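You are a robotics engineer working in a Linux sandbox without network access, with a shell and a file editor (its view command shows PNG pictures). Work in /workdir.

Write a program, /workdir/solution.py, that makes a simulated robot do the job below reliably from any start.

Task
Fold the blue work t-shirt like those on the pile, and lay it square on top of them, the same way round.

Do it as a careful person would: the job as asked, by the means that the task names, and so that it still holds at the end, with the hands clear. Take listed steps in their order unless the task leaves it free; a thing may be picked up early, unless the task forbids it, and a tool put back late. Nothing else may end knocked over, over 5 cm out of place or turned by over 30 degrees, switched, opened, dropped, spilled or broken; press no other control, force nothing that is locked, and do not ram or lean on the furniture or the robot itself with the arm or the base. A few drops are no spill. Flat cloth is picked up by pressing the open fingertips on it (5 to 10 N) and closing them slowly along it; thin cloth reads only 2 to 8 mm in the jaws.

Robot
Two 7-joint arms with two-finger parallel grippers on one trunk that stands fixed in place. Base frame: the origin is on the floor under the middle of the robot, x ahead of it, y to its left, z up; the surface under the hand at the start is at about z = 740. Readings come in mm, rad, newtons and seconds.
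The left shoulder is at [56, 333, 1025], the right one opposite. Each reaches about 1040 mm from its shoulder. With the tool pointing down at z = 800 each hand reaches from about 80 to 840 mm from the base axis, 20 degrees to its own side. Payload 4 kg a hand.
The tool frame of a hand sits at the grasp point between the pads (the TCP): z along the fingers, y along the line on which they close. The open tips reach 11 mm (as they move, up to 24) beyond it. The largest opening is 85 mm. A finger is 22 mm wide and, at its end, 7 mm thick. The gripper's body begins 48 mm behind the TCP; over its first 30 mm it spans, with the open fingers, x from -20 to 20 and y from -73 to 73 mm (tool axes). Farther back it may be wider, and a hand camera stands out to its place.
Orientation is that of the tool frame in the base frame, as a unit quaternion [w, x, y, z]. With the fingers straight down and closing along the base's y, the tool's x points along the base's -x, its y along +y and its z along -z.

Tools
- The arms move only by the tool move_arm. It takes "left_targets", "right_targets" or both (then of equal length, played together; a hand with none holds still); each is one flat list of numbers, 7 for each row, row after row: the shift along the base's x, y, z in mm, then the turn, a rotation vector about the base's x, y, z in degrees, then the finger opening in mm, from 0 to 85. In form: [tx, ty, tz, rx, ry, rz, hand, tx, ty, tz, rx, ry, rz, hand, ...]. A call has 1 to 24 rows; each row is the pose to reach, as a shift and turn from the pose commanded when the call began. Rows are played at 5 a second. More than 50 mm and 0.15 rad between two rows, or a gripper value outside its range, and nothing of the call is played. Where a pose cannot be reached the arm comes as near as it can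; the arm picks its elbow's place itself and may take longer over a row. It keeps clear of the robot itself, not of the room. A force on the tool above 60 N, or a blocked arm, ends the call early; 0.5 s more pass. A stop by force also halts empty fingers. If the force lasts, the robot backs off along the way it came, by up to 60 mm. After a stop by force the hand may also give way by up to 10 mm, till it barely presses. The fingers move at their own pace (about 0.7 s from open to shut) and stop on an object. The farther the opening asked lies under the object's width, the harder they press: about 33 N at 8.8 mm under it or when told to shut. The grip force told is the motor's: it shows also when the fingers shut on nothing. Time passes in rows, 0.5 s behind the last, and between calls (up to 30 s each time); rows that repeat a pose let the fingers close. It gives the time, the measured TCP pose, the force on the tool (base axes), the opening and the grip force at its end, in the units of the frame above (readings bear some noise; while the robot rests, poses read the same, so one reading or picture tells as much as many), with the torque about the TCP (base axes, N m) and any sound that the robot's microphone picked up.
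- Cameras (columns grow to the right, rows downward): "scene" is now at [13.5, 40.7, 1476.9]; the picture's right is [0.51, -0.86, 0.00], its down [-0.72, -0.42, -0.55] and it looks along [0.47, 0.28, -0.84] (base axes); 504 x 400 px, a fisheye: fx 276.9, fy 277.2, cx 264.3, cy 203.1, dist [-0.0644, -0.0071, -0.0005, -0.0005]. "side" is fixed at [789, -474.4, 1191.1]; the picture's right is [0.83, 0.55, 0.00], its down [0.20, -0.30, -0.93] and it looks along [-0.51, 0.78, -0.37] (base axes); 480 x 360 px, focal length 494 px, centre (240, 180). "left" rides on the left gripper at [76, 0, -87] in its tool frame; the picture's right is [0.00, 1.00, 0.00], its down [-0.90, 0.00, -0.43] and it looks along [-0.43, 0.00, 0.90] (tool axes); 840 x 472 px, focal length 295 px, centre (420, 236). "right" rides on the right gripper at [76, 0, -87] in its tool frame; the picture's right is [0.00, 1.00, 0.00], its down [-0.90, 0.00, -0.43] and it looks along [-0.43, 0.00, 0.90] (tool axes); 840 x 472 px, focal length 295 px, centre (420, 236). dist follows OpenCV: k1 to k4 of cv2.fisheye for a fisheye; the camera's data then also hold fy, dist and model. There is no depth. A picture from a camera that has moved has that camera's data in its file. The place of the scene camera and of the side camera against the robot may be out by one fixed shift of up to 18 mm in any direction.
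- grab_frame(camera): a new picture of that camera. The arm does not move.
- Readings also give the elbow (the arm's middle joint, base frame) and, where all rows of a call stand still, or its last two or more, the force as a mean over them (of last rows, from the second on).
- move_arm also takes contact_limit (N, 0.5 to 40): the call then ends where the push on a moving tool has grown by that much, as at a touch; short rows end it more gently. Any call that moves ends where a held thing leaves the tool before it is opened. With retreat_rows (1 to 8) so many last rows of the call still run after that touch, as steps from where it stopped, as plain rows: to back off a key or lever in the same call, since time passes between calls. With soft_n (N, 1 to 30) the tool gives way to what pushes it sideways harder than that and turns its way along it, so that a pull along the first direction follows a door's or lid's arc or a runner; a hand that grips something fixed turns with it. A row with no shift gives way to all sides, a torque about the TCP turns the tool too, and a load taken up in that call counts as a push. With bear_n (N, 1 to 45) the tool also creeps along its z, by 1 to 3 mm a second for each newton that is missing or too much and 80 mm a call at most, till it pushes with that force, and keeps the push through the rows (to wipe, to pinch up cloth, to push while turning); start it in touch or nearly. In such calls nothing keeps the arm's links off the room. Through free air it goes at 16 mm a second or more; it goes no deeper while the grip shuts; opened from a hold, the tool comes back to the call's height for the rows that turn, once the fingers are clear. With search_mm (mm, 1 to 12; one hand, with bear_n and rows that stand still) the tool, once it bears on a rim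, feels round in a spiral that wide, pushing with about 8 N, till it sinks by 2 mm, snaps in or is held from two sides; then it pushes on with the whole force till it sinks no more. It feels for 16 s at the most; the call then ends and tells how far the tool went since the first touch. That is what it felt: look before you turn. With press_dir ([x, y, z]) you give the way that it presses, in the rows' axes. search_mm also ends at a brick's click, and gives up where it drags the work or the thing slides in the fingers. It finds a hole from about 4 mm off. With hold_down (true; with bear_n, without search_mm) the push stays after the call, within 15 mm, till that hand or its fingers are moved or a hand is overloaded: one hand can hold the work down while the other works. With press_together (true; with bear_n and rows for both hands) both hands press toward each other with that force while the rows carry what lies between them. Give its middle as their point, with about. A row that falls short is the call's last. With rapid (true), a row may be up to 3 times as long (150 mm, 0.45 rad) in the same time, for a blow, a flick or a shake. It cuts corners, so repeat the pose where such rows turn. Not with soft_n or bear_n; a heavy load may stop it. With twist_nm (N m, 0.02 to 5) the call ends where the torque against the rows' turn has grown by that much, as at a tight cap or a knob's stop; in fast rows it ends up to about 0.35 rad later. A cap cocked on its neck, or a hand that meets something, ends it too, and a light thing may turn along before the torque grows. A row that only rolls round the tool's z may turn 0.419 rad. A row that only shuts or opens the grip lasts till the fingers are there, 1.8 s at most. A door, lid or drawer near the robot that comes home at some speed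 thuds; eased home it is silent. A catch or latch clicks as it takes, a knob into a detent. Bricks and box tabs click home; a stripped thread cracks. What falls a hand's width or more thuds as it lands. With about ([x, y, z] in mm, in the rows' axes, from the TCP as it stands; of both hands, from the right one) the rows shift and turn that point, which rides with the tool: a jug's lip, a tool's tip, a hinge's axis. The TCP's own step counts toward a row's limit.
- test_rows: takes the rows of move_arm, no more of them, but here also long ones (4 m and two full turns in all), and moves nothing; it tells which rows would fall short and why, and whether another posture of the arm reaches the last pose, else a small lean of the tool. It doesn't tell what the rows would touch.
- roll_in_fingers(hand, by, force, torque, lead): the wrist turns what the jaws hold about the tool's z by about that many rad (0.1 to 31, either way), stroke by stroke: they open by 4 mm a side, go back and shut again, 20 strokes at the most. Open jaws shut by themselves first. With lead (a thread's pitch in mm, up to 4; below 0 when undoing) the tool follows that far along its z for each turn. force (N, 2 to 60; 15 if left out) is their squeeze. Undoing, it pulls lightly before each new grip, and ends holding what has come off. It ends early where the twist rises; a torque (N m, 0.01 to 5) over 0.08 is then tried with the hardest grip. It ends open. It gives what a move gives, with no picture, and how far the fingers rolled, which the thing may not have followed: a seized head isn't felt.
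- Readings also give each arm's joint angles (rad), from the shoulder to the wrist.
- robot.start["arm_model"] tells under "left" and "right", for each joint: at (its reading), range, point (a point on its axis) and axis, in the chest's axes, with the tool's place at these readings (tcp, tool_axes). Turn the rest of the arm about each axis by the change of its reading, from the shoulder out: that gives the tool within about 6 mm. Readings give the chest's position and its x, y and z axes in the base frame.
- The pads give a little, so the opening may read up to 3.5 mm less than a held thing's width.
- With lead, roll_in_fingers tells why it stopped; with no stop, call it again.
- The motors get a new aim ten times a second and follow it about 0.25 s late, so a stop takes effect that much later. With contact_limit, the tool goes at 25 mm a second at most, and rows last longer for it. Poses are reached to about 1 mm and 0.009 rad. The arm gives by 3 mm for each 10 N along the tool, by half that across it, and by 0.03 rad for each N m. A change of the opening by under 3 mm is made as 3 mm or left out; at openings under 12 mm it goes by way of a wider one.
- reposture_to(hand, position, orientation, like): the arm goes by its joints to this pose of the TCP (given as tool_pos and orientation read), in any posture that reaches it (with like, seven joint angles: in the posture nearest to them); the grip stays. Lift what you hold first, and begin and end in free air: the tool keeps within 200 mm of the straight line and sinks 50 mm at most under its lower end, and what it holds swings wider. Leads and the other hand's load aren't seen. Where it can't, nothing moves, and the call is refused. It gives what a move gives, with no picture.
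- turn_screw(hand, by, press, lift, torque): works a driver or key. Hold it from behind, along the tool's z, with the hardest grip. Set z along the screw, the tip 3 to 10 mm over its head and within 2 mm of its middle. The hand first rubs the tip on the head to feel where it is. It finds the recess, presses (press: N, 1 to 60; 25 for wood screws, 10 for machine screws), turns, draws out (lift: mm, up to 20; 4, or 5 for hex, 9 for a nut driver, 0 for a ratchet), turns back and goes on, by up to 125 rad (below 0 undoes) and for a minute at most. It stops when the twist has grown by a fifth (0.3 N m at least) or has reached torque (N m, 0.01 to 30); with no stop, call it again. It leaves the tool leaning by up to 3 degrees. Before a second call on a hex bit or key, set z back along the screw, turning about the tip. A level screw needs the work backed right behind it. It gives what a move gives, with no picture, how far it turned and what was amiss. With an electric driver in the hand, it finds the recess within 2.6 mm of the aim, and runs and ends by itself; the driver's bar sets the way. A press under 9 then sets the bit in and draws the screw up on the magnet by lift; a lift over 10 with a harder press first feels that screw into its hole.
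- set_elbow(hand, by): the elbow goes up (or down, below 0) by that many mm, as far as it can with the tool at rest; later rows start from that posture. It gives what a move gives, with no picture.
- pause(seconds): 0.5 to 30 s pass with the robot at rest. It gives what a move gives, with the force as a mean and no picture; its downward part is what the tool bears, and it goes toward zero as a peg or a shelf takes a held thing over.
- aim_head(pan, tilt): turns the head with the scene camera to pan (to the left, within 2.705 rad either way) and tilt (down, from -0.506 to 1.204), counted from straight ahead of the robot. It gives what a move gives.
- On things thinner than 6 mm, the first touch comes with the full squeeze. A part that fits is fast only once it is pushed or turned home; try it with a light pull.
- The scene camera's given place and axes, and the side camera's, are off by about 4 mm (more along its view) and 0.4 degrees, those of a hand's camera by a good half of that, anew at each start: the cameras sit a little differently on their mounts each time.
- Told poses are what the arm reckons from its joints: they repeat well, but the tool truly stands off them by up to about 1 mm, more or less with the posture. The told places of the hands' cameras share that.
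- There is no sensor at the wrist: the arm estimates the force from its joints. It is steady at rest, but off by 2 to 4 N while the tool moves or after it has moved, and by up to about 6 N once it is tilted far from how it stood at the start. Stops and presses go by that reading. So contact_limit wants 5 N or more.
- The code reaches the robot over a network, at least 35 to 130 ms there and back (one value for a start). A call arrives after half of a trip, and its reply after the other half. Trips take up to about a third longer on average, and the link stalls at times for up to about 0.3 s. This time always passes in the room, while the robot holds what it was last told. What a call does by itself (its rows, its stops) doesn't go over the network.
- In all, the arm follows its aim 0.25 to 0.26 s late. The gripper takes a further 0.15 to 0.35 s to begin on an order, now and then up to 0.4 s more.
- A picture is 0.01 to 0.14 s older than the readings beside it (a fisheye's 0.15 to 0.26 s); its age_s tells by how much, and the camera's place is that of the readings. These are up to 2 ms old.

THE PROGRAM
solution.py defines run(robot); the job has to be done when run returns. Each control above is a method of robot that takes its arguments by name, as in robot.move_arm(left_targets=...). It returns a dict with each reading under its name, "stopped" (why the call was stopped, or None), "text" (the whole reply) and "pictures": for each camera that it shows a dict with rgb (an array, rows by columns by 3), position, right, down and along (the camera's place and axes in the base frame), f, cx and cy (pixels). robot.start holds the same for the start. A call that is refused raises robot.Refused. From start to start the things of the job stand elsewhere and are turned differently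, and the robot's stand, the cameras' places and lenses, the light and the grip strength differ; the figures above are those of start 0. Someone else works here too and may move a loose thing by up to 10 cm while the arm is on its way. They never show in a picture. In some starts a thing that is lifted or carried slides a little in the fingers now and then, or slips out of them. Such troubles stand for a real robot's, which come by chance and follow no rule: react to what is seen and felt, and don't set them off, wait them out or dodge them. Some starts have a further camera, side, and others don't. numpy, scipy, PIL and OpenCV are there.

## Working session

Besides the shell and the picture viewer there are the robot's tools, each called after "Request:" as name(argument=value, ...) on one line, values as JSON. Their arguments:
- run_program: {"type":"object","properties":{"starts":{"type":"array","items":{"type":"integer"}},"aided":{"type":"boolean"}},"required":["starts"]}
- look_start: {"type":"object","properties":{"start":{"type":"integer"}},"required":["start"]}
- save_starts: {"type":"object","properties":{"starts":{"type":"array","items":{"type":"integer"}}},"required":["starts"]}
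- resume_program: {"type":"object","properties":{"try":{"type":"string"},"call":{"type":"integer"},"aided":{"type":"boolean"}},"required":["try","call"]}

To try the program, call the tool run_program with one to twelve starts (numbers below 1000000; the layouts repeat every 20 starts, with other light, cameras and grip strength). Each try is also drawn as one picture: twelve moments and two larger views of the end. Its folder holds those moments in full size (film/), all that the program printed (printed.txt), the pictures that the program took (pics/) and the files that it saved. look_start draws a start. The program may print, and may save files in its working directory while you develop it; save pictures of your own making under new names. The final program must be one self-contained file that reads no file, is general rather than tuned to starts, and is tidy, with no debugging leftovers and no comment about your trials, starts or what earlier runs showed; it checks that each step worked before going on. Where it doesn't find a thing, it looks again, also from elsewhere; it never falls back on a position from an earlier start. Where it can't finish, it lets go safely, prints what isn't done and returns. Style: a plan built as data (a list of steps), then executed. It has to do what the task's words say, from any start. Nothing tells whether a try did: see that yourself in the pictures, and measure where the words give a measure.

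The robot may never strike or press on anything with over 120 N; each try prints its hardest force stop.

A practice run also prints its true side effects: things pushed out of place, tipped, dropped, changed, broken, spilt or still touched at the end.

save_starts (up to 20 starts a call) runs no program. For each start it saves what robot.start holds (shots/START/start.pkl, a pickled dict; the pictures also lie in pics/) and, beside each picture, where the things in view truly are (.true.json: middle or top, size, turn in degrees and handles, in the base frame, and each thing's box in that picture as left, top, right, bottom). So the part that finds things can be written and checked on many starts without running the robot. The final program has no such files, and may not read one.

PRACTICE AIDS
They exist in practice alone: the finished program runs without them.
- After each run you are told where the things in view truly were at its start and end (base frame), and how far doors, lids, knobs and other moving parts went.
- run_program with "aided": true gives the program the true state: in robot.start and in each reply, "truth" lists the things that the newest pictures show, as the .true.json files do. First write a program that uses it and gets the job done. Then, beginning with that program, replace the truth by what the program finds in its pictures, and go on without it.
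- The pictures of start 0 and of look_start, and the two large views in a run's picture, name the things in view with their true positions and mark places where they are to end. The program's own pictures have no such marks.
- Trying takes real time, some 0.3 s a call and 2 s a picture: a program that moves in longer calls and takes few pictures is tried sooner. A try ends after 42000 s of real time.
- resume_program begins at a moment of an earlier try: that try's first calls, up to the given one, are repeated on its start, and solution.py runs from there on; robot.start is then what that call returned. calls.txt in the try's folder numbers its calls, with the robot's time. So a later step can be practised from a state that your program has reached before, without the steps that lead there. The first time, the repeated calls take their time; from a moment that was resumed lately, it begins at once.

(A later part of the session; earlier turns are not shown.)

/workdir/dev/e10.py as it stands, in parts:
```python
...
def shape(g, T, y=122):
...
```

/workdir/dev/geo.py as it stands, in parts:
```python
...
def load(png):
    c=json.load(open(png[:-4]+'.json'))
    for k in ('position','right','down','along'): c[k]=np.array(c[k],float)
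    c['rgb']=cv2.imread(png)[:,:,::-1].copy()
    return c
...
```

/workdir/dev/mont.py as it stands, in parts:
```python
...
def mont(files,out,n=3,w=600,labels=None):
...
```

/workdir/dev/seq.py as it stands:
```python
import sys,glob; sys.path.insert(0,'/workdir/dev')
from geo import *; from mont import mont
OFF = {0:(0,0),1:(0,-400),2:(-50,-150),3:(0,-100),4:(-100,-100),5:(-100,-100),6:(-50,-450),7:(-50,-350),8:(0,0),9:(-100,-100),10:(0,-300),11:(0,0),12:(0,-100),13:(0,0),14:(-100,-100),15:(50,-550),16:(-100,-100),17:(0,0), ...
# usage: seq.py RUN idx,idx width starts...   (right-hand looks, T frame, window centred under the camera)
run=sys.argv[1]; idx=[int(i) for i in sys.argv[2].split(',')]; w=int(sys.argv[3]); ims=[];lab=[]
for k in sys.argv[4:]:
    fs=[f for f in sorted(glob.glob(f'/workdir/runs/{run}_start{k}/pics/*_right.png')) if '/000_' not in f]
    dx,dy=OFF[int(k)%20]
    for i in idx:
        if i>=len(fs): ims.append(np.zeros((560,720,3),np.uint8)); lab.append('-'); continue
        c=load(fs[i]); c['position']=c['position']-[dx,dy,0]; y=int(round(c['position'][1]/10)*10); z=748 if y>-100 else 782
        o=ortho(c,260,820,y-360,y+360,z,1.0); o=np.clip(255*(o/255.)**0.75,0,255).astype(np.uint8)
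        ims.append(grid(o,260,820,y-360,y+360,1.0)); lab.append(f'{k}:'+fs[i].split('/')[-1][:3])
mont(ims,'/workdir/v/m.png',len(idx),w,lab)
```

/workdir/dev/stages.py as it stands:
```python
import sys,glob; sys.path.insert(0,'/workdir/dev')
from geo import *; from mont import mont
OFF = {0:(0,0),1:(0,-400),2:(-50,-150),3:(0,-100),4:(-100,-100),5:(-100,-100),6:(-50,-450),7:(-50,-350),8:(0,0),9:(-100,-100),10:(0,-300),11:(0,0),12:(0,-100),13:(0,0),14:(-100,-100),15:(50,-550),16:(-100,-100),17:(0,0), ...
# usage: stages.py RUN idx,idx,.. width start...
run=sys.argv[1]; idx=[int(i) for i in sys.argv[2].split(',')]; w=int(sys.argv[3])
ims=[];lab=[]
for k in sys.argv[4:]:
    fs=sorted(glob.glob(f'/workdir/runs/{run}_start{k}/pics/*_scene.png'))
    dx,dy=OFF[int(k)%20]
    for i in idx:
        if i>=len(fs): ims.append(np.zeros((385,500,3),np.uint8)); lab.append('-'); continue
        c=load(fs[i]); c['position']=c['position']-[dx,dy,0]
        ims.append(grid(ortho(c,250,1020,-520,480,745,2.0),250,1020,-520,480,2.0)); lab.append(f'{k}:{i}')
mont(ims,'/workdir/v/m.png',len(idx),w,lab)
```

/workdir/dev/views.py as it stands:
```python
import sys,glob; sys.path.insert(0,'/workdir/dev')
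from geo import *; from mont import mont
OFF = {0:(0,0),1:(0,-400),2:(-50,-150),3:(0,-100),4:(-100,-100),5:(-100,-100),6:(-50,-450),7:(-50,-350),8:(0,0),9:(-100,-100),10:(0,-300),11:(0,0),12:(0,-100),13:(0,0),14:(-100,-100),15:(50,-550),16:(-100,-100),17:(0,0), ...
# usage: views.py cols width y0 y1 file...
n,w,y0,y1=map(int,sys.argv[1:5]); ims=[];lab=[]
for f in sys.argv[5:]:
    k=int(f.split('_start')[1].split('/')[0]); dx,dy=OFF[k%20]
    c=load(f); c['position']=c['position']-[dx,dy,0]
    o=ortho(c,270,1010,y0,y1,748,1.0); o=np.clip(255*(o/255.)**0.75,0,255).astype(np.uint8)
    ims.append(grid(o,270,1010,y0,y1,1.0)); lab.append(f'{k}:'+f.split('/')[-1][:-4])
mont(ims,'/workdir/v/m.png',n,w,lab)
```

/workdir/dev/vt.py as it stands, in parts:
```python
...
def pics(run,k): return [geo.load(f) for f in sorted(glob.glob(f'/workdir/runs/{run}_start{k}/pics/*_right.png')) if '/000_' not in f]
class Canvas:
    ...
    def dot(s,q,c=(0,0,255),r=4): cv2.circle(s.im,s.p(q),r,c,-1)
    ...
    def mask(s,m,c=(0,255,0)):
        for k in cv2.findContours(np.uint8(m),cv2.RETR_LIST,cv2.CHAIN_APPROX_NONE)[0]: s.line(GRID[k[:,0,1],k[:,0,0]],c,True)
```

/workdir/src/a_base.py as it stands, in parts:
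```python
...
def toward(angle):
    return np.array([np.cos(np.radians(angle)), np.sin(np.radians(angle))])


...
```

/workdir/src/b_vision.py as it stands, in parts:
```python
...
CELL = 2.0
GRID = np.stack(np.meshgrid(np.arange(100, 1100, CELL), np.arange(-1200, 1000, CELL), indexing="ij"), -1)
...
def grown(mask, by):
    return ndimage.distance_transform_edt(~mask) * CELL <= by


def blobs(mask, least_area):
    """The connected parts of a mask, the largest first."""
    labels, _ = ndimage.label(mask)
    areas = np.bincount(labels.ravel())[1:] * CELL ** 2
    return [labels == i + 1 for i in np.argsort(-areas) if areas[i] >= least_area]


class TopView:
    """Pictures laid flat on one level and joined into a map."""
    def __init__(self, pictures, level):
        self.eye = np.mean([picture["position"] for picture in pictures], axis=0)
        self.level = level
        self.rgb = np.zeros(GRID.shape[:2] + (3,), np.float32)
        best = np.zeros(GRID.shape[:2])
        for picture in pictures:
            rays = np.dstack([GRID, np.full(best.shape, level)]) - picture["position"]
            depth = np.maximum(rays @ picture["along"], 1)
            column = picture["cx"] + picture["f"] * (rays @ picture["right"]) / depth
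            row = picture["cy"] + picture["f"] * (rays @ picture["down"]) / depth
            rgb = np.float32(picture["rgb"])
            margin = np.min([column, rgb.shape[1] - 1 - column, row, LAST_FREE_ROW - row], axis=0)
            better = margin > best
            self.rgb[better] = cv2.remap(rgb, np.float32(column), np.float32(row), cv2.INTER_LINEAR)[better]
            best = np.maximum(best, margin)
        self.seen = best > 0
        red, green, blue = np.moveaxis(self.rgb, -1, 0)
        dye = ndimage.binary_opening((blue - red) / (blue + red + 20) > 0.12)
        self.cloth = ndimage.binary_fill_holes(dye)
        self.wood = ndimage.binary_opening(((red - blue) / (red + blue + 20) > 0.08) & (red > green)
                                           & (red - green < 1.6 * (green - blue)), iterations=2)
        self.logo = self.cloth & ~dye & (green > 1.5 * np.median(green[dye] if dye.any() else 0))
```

View /workdir/v/m.png

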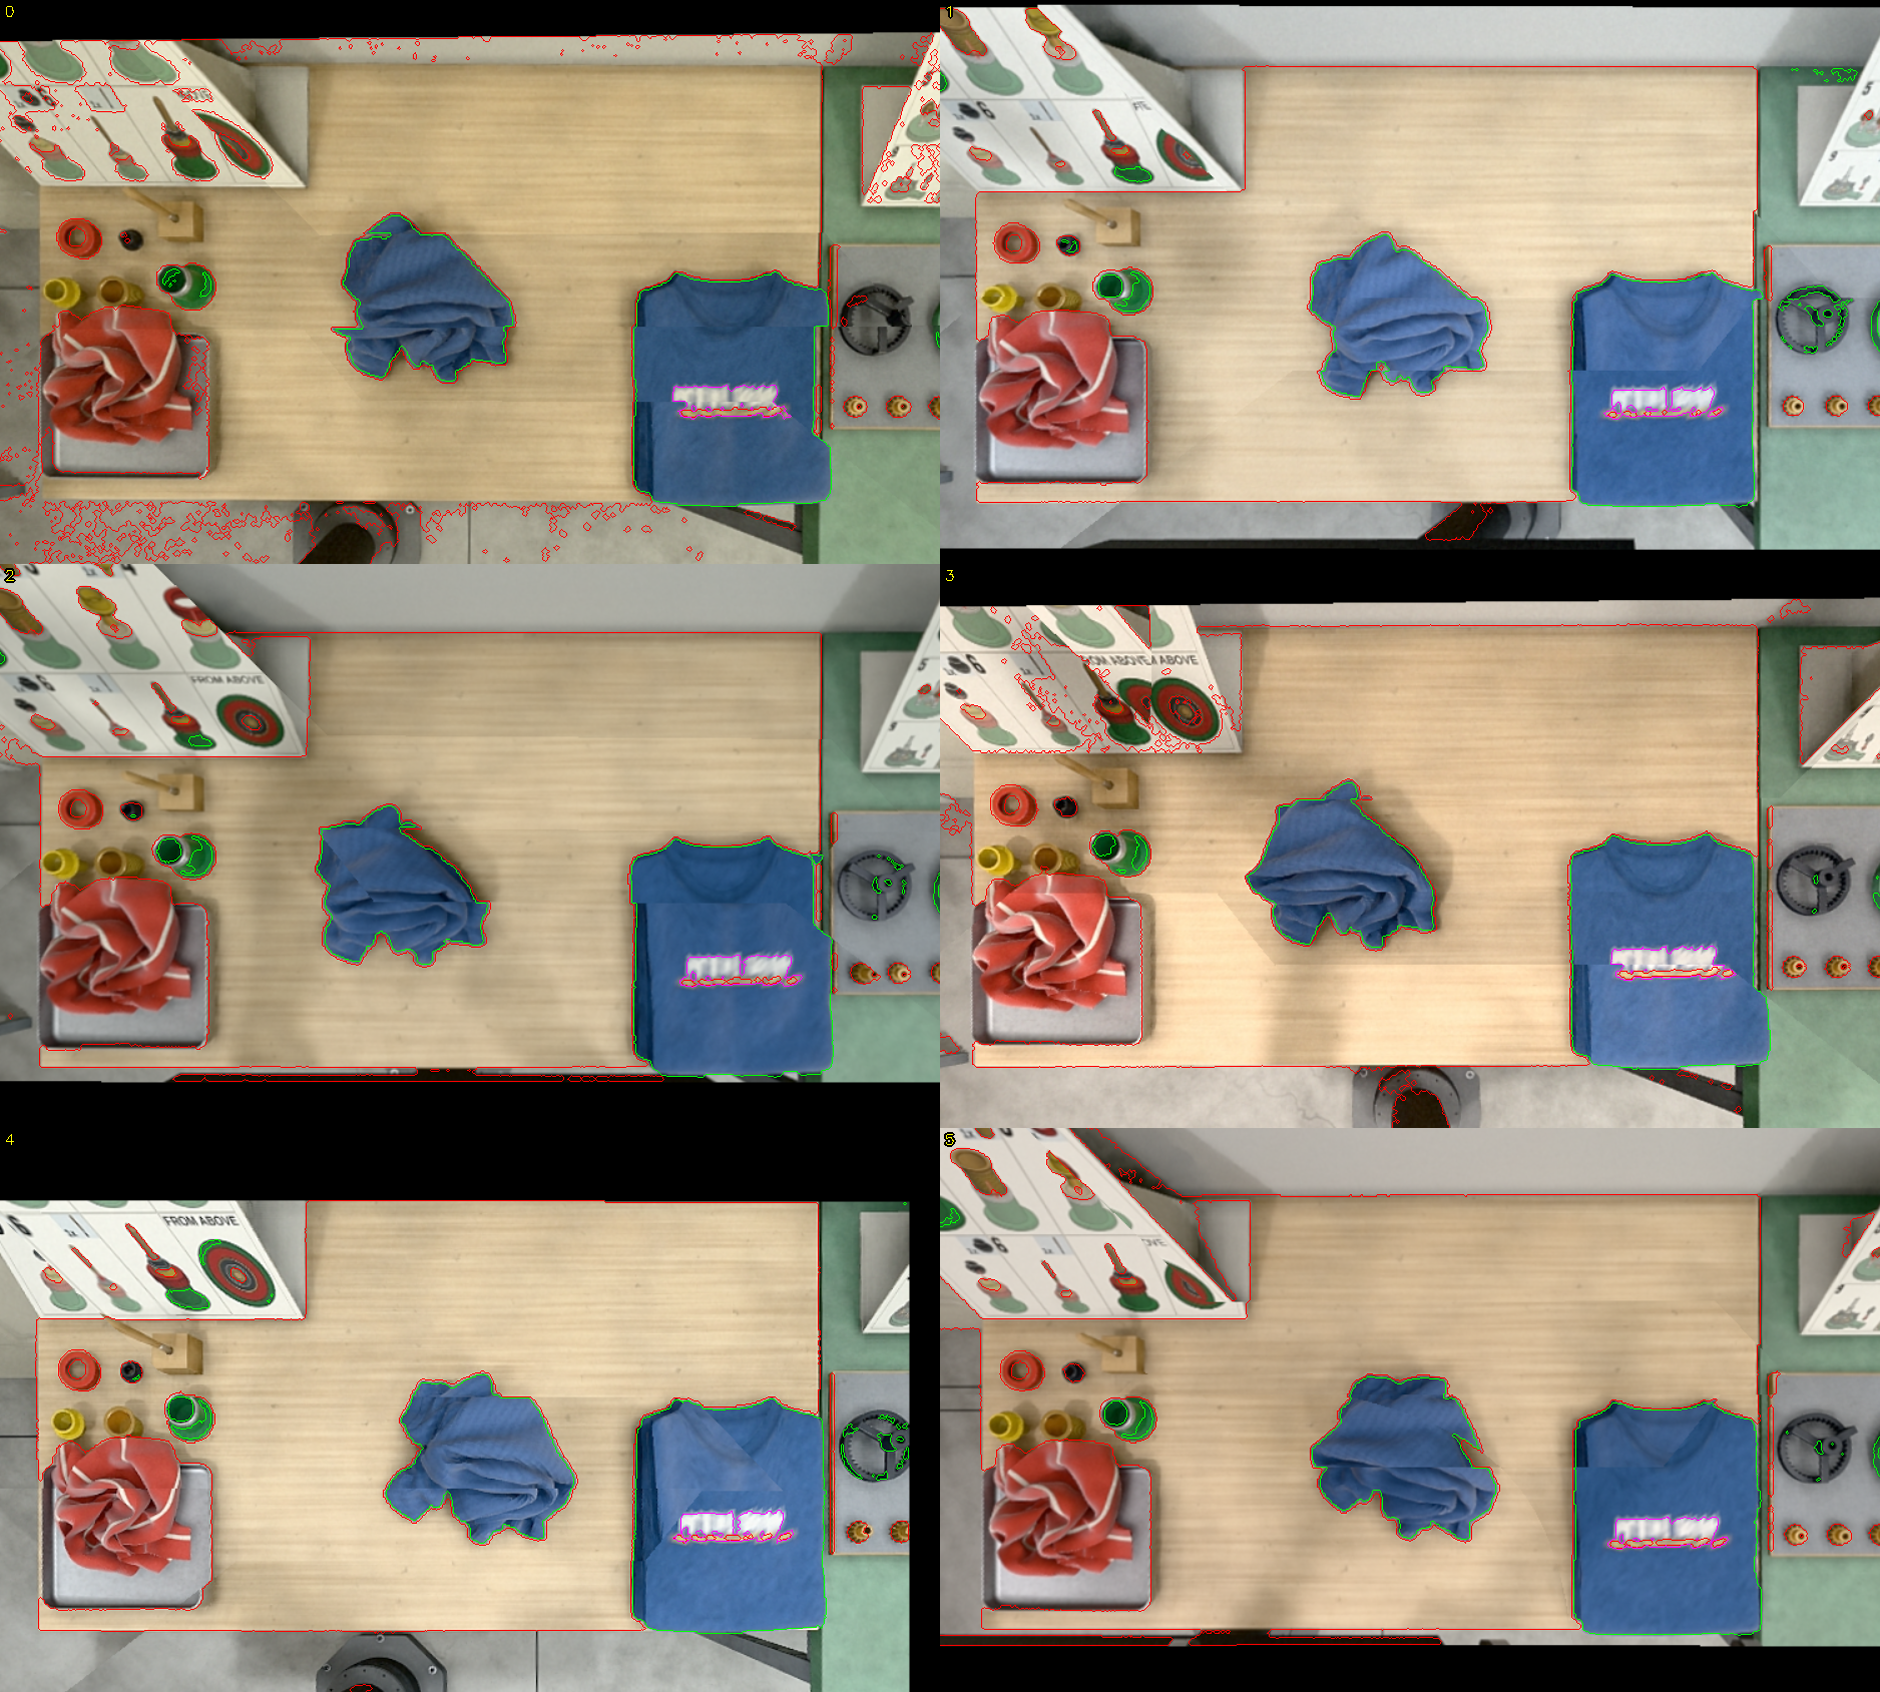

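```bash
cd /workdir; for d in runs/014* runs/008* runs/012* runs/015*; do echo $d $(ls $d/pics | grep right.png); done; python3 dev/seq.py 014 0,1 470 0 10 12 13 4 6; python3 - <<'EOF'
import cv2,numpy as np
im=cv2.imread('/workdir/v/m.png');h=im.shape[0]//2
cv2.imwrite('/workdir/v/m.png',np.hstack([im[:h],im[h:2*h]]))
EOF
```

```text
runs/014_start0 000_right.png 007_right.png 033_right.png 049_right.png 064_right.png 079_right.png 094_right.png
runs/014_start10 000_right.png 007_right.png 032_right.png 048_right.png 064_right.png 079_right.png 087_right.png 101_right.png 108_right.png
runs/014_start12 000_right.png 007_right.png 031_right.png 047_right.png 062_right.png 072_right.png 087_right.png
runs/014_start13 000_right.png 007_right.png 032_right.png 048_right.png 064_right.png 079_right.png
runs/014_start4 000_right.png 007_right.png 032_right.png 048_right.png 059_right.png 071_right.png 086_right.png
runs/014_start6 000_right.png 007_right.png 032_right.png 048_right.png 058_right.png 069_right.png 078_right.png 091_right.png 098_right.png
runs/008_start12 034_right.png 046_right.png 059_right.png 071_right.png 083_right.png
runs/012_start4 071_right.png 079_right.png 094_right.png 101_right.png
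runs/015_start4 071_right.png 080_right.png 088_right.png
```

View /workdir/v/m.png

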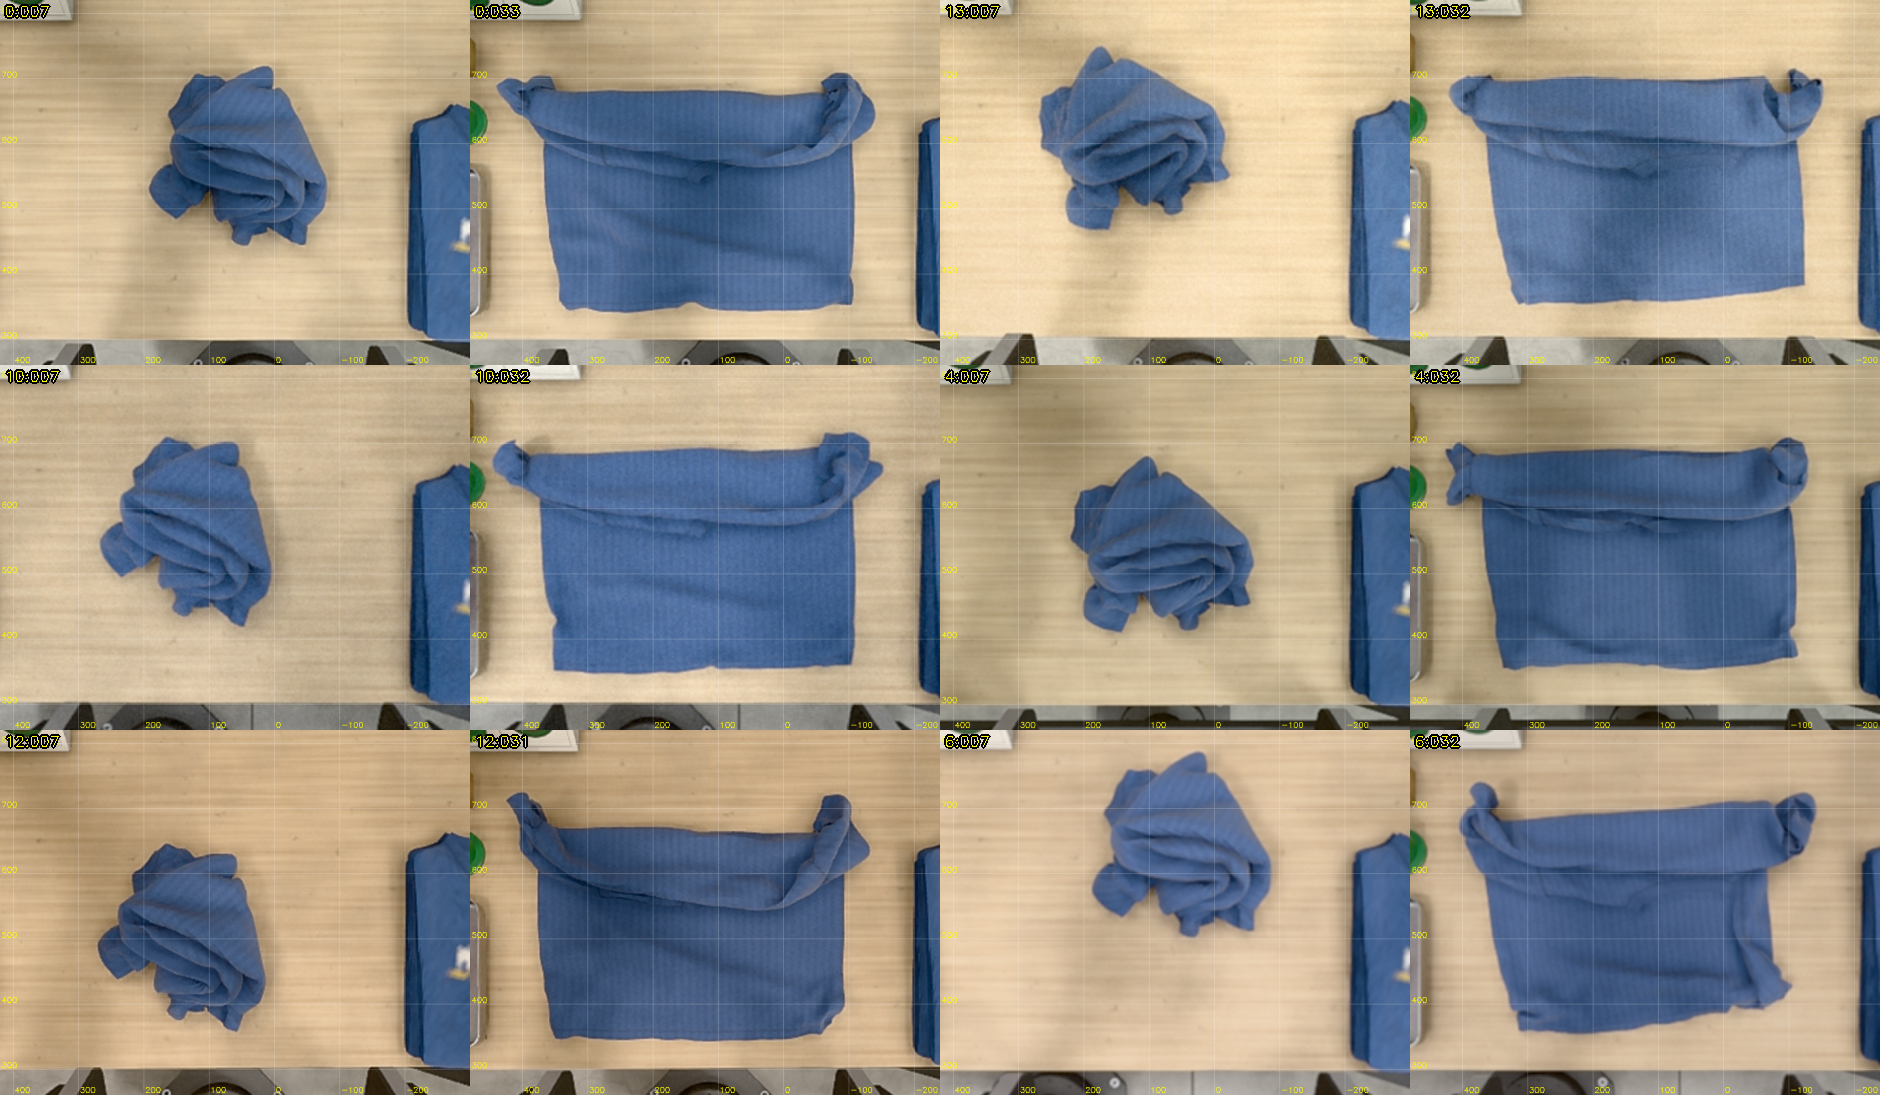

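```bash
cd /workdir; python3 dev/views.py 4 470 -330 480 runs/008_start12/pics/0{34,46,59,71,83}_right.png runs/012_start4/pics/0{71,79}_right.png runs/015_start4/pics/0{80,88}_right.png runs/014_start10/pics/0{48,64,79}_right.png; cp v/m.png v/m2.png; python3 dev/stages.py 007 1,2,3,4 470 0 10 5; ls runs/007_start0/pics | grep png
```

```text
000_left.png
000_right.png
000_scene.png
000_side.png
016_scene.png
021_scene.png
025_scene.png
033_scene.png
042_scene.png
052_scene.png
060_scene.png
067_scene.png
068_side.png
074_right.png
075_scene.png
```

View /workdir/v/m2.png

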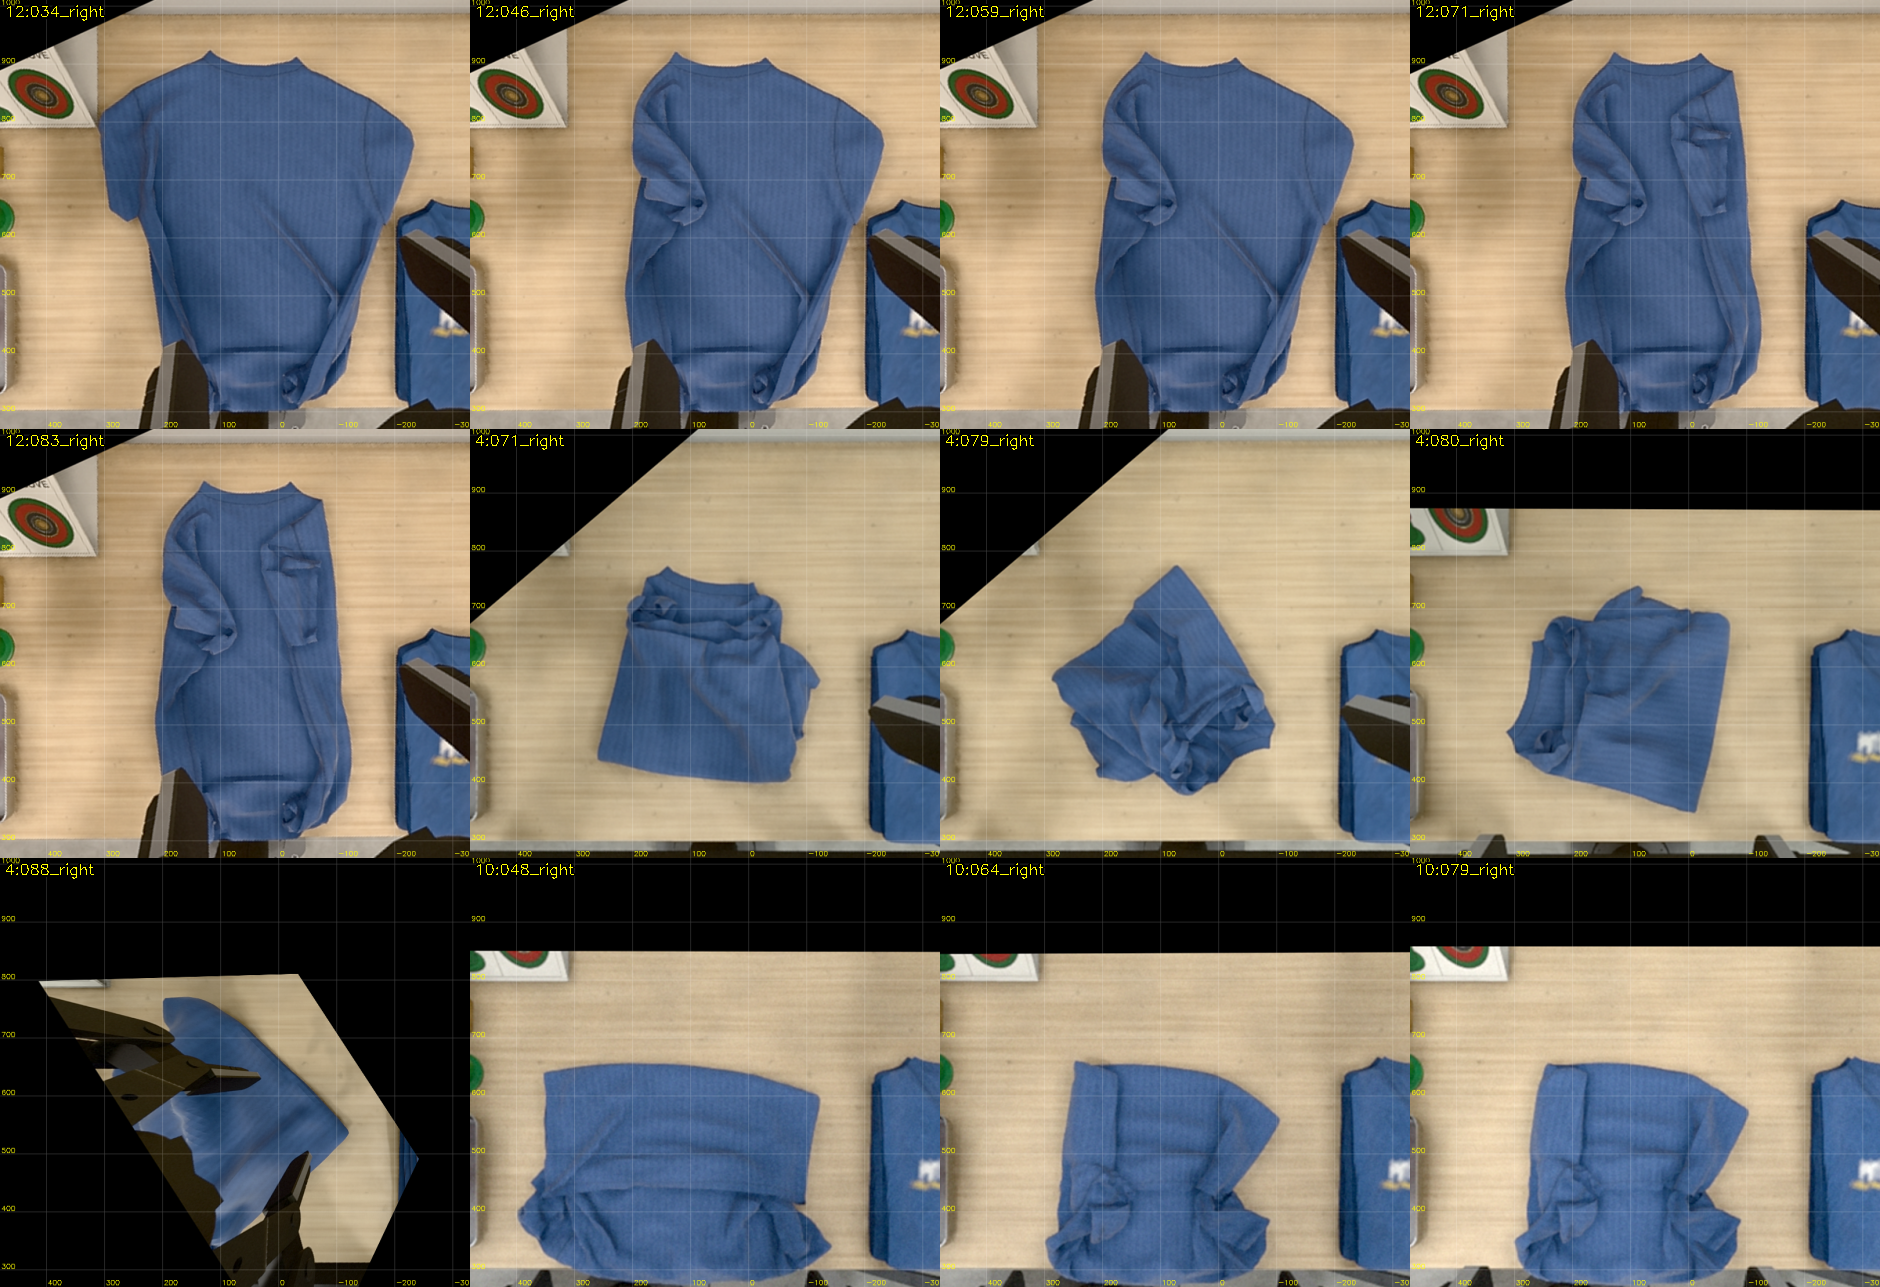

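View /workdir/v/m.png

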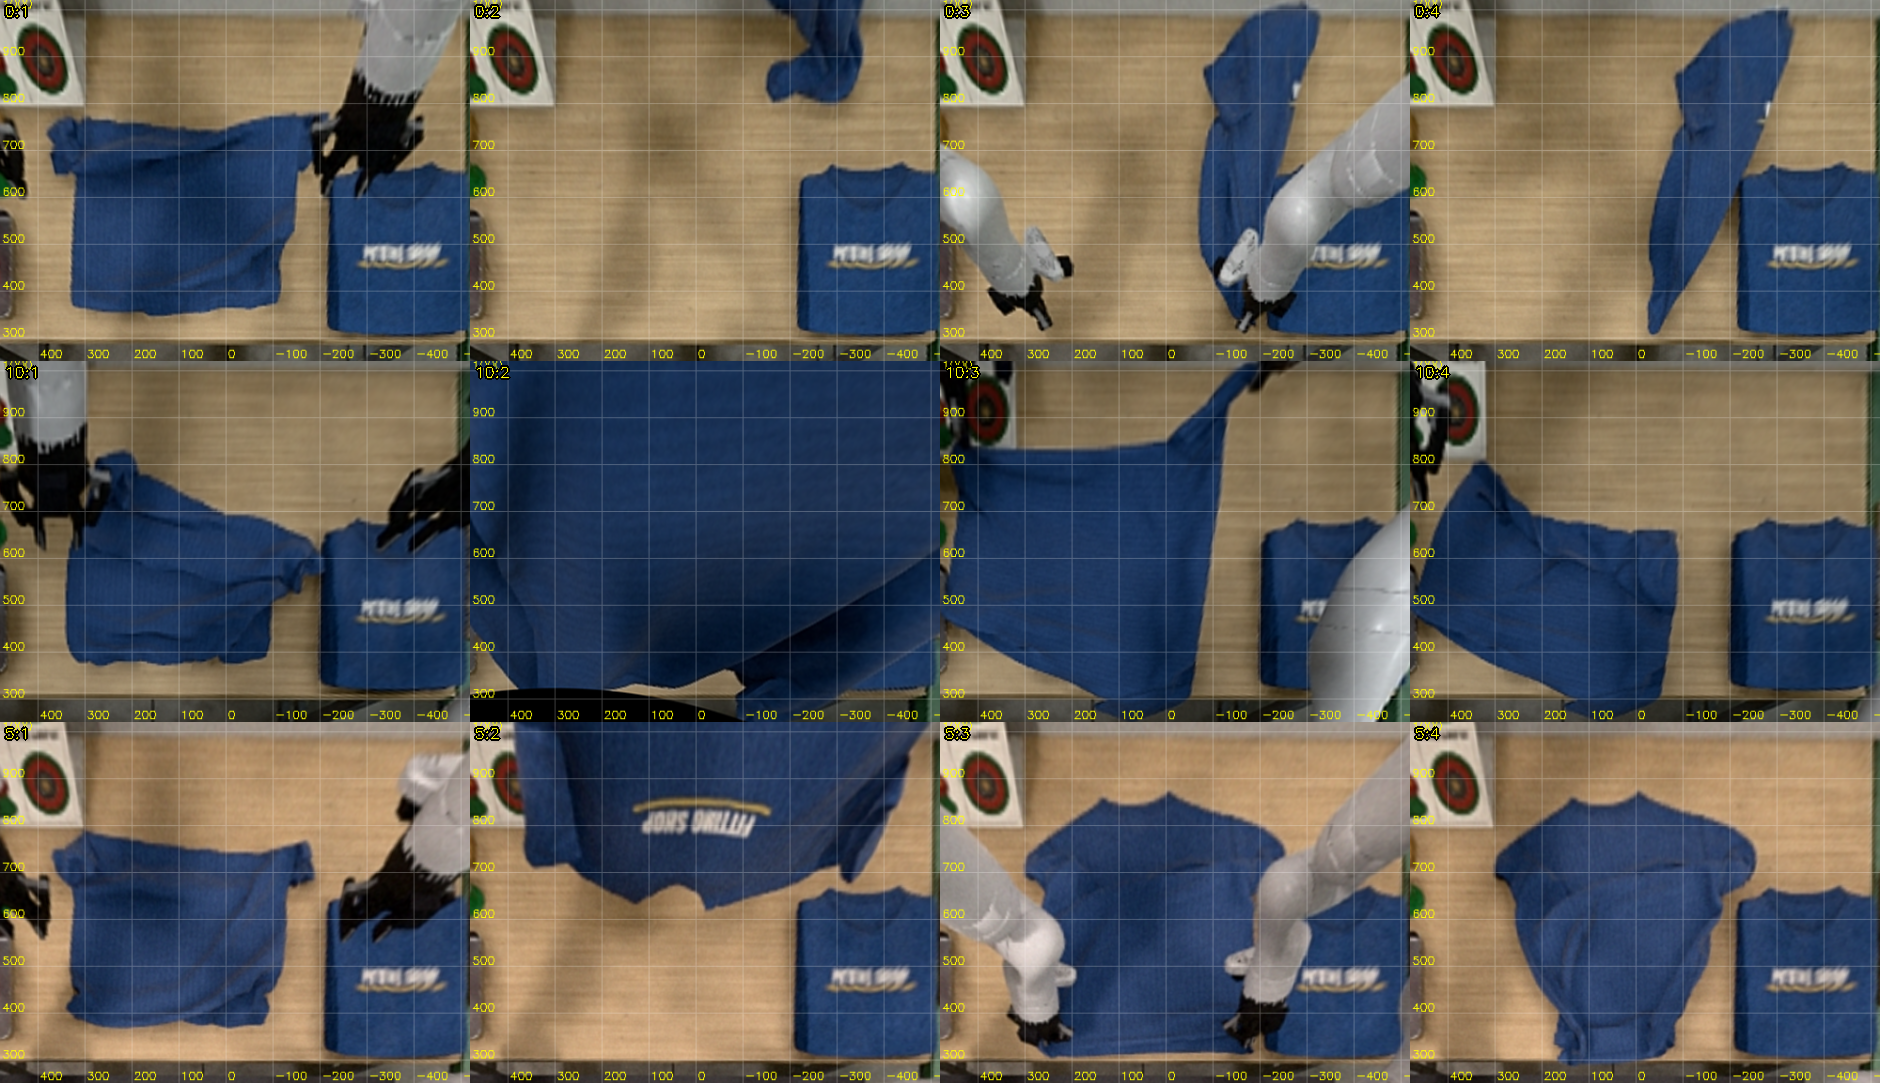

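```bash
cd /workdir; python3 - <<'EOF'
s=open('src/b_vision.py').read()
i=s.index("        red, green, blue = np.moveaxis")
s=s[:i]+'''        red, green, blue = np.moveaxis(self.rgb, -1, 0)
        self.warmth = (red - blue) / (red + blue + 20)
        dye = ndimage.binary_opening((self.warmth < -0.12) & (blue > green))
        self.cloth = ndimage.binary_fill_holes(dye)
        self.logo = self.cloth & ~dye & (green > 1.5 * np.median(green[dye] if dye.any() else 0))

    def surface_around(self, mask):
        """The stretch of bare top, of one colour, that a thing lies on, with the thing."""
        ring = grown(mask, 40) & ~grown(self.cloth, 10) & self.seen
        hue = self.rgb[..., 0] / (self.rgb[..., 1] + 10)
        alike = (np.abs(self.warmth - np.median(self.warmth[ring])) < 0.06) & (np.abs(hue - np.median(hue[ring])) < 0.12)
        return blobs(ndimage.binary_opening(alike | grown(mask, 10), iterations=3), 0)[0]


class Shape:
    """A piece of cloth as seen from above."""

    def __init__(self, mask):
        self.mask, self.points = mask, GRID[mask]
        self.centre, self.area = self.points.mean(axis=0), mask.sum() * CELL ** 2
        self.depth = ndimage.distance_transform_edt(mask) * CELL
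        contours, _ = cv2.findContours(np.uint8(mask), cv2.RETR_EXTERNAL, cv2.CHAIN_APPROX_NONE)
        self.contour = max(contours, key=len)
        self.outline = GRID[self.contour[:, 0, 1], self.contour[:, 0, 0]]

    def farthest(self, angle, inset=0.0):
        """The point farthest along a heading of those that lie at least inset inside."""
        points = GRID[self.depth > inset]
        along = points @ toward(angle)
        return points[along > along.max() - CELL].mean(axis=0)
'''
open('src/b_vision.py','w').write(s)
EOF
cat > /tmp/t2.py <<'EOF'
exec(open('/workdir/dev/vt.py').read())
def heap_frame(k):
    t=[t for t in json.load(open(f'/workdir/shots/{k}/pics/000_scene.true.json'))['things'] if 'work' in t['name']][0]
    A = np.array([[466, 22], [571, 77], [502, 172], [513, -3], [696, 124]], float)
    B = np.array(t["own_corners"] + [t["neck"]])[:, :2]
    a = (A - A.mean(0)) @ [1, 1j]; b = (B - B.mean(0)) @ [1, 1j]
    ang = np.angle((b * a.conj()).sum())
    def f(x, y):
        z = (complex(x, y) - A.mean(0) @ [1, 1j]) * np.exp(1j * ang) + B.mean(0) @ [1, 1j]
        return np.array([z.real, z.imag])
    return f, np.degrees(ang), B
ims=[];lab=[]
sets=[('017',k,2) for k in (21,22,25,27,28,29,31,35,36,37,38,39)]+[('014',k,1) for k in (0,10,12,13,4,6)]+[('016',3,1)]
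for r,k,n in sets:
    v=TopView(pics(r,k)[:n],746); f,ang,B=heap_frame(k%20)
    m=[b for b in blobs(v.cloth,15000) if (b&v.logo).sum()<200][0]; S=Shape(m); x,y=S.centre
    c=Canvas(v.rgb,x-190,x+130,y-180,y+180,1.0,0.6); c.dot(f(515,165)); c.dot(f(458,-38))
    for q in B[:4]: c.dot(q,(255,255,255),2)
    c.dot(S.farthest(130,26),(0,255,0),3); c.dot(S.farthest(-140,11),(0,255,0),3)
    ims.append(c.im); lab.append(f'{k} {ang:.0f}')
mont(ims,'/workdir/v/m.png',5,370,lab)
EOF
python3 /tmp/t2.py
```

```text
(no output)
```

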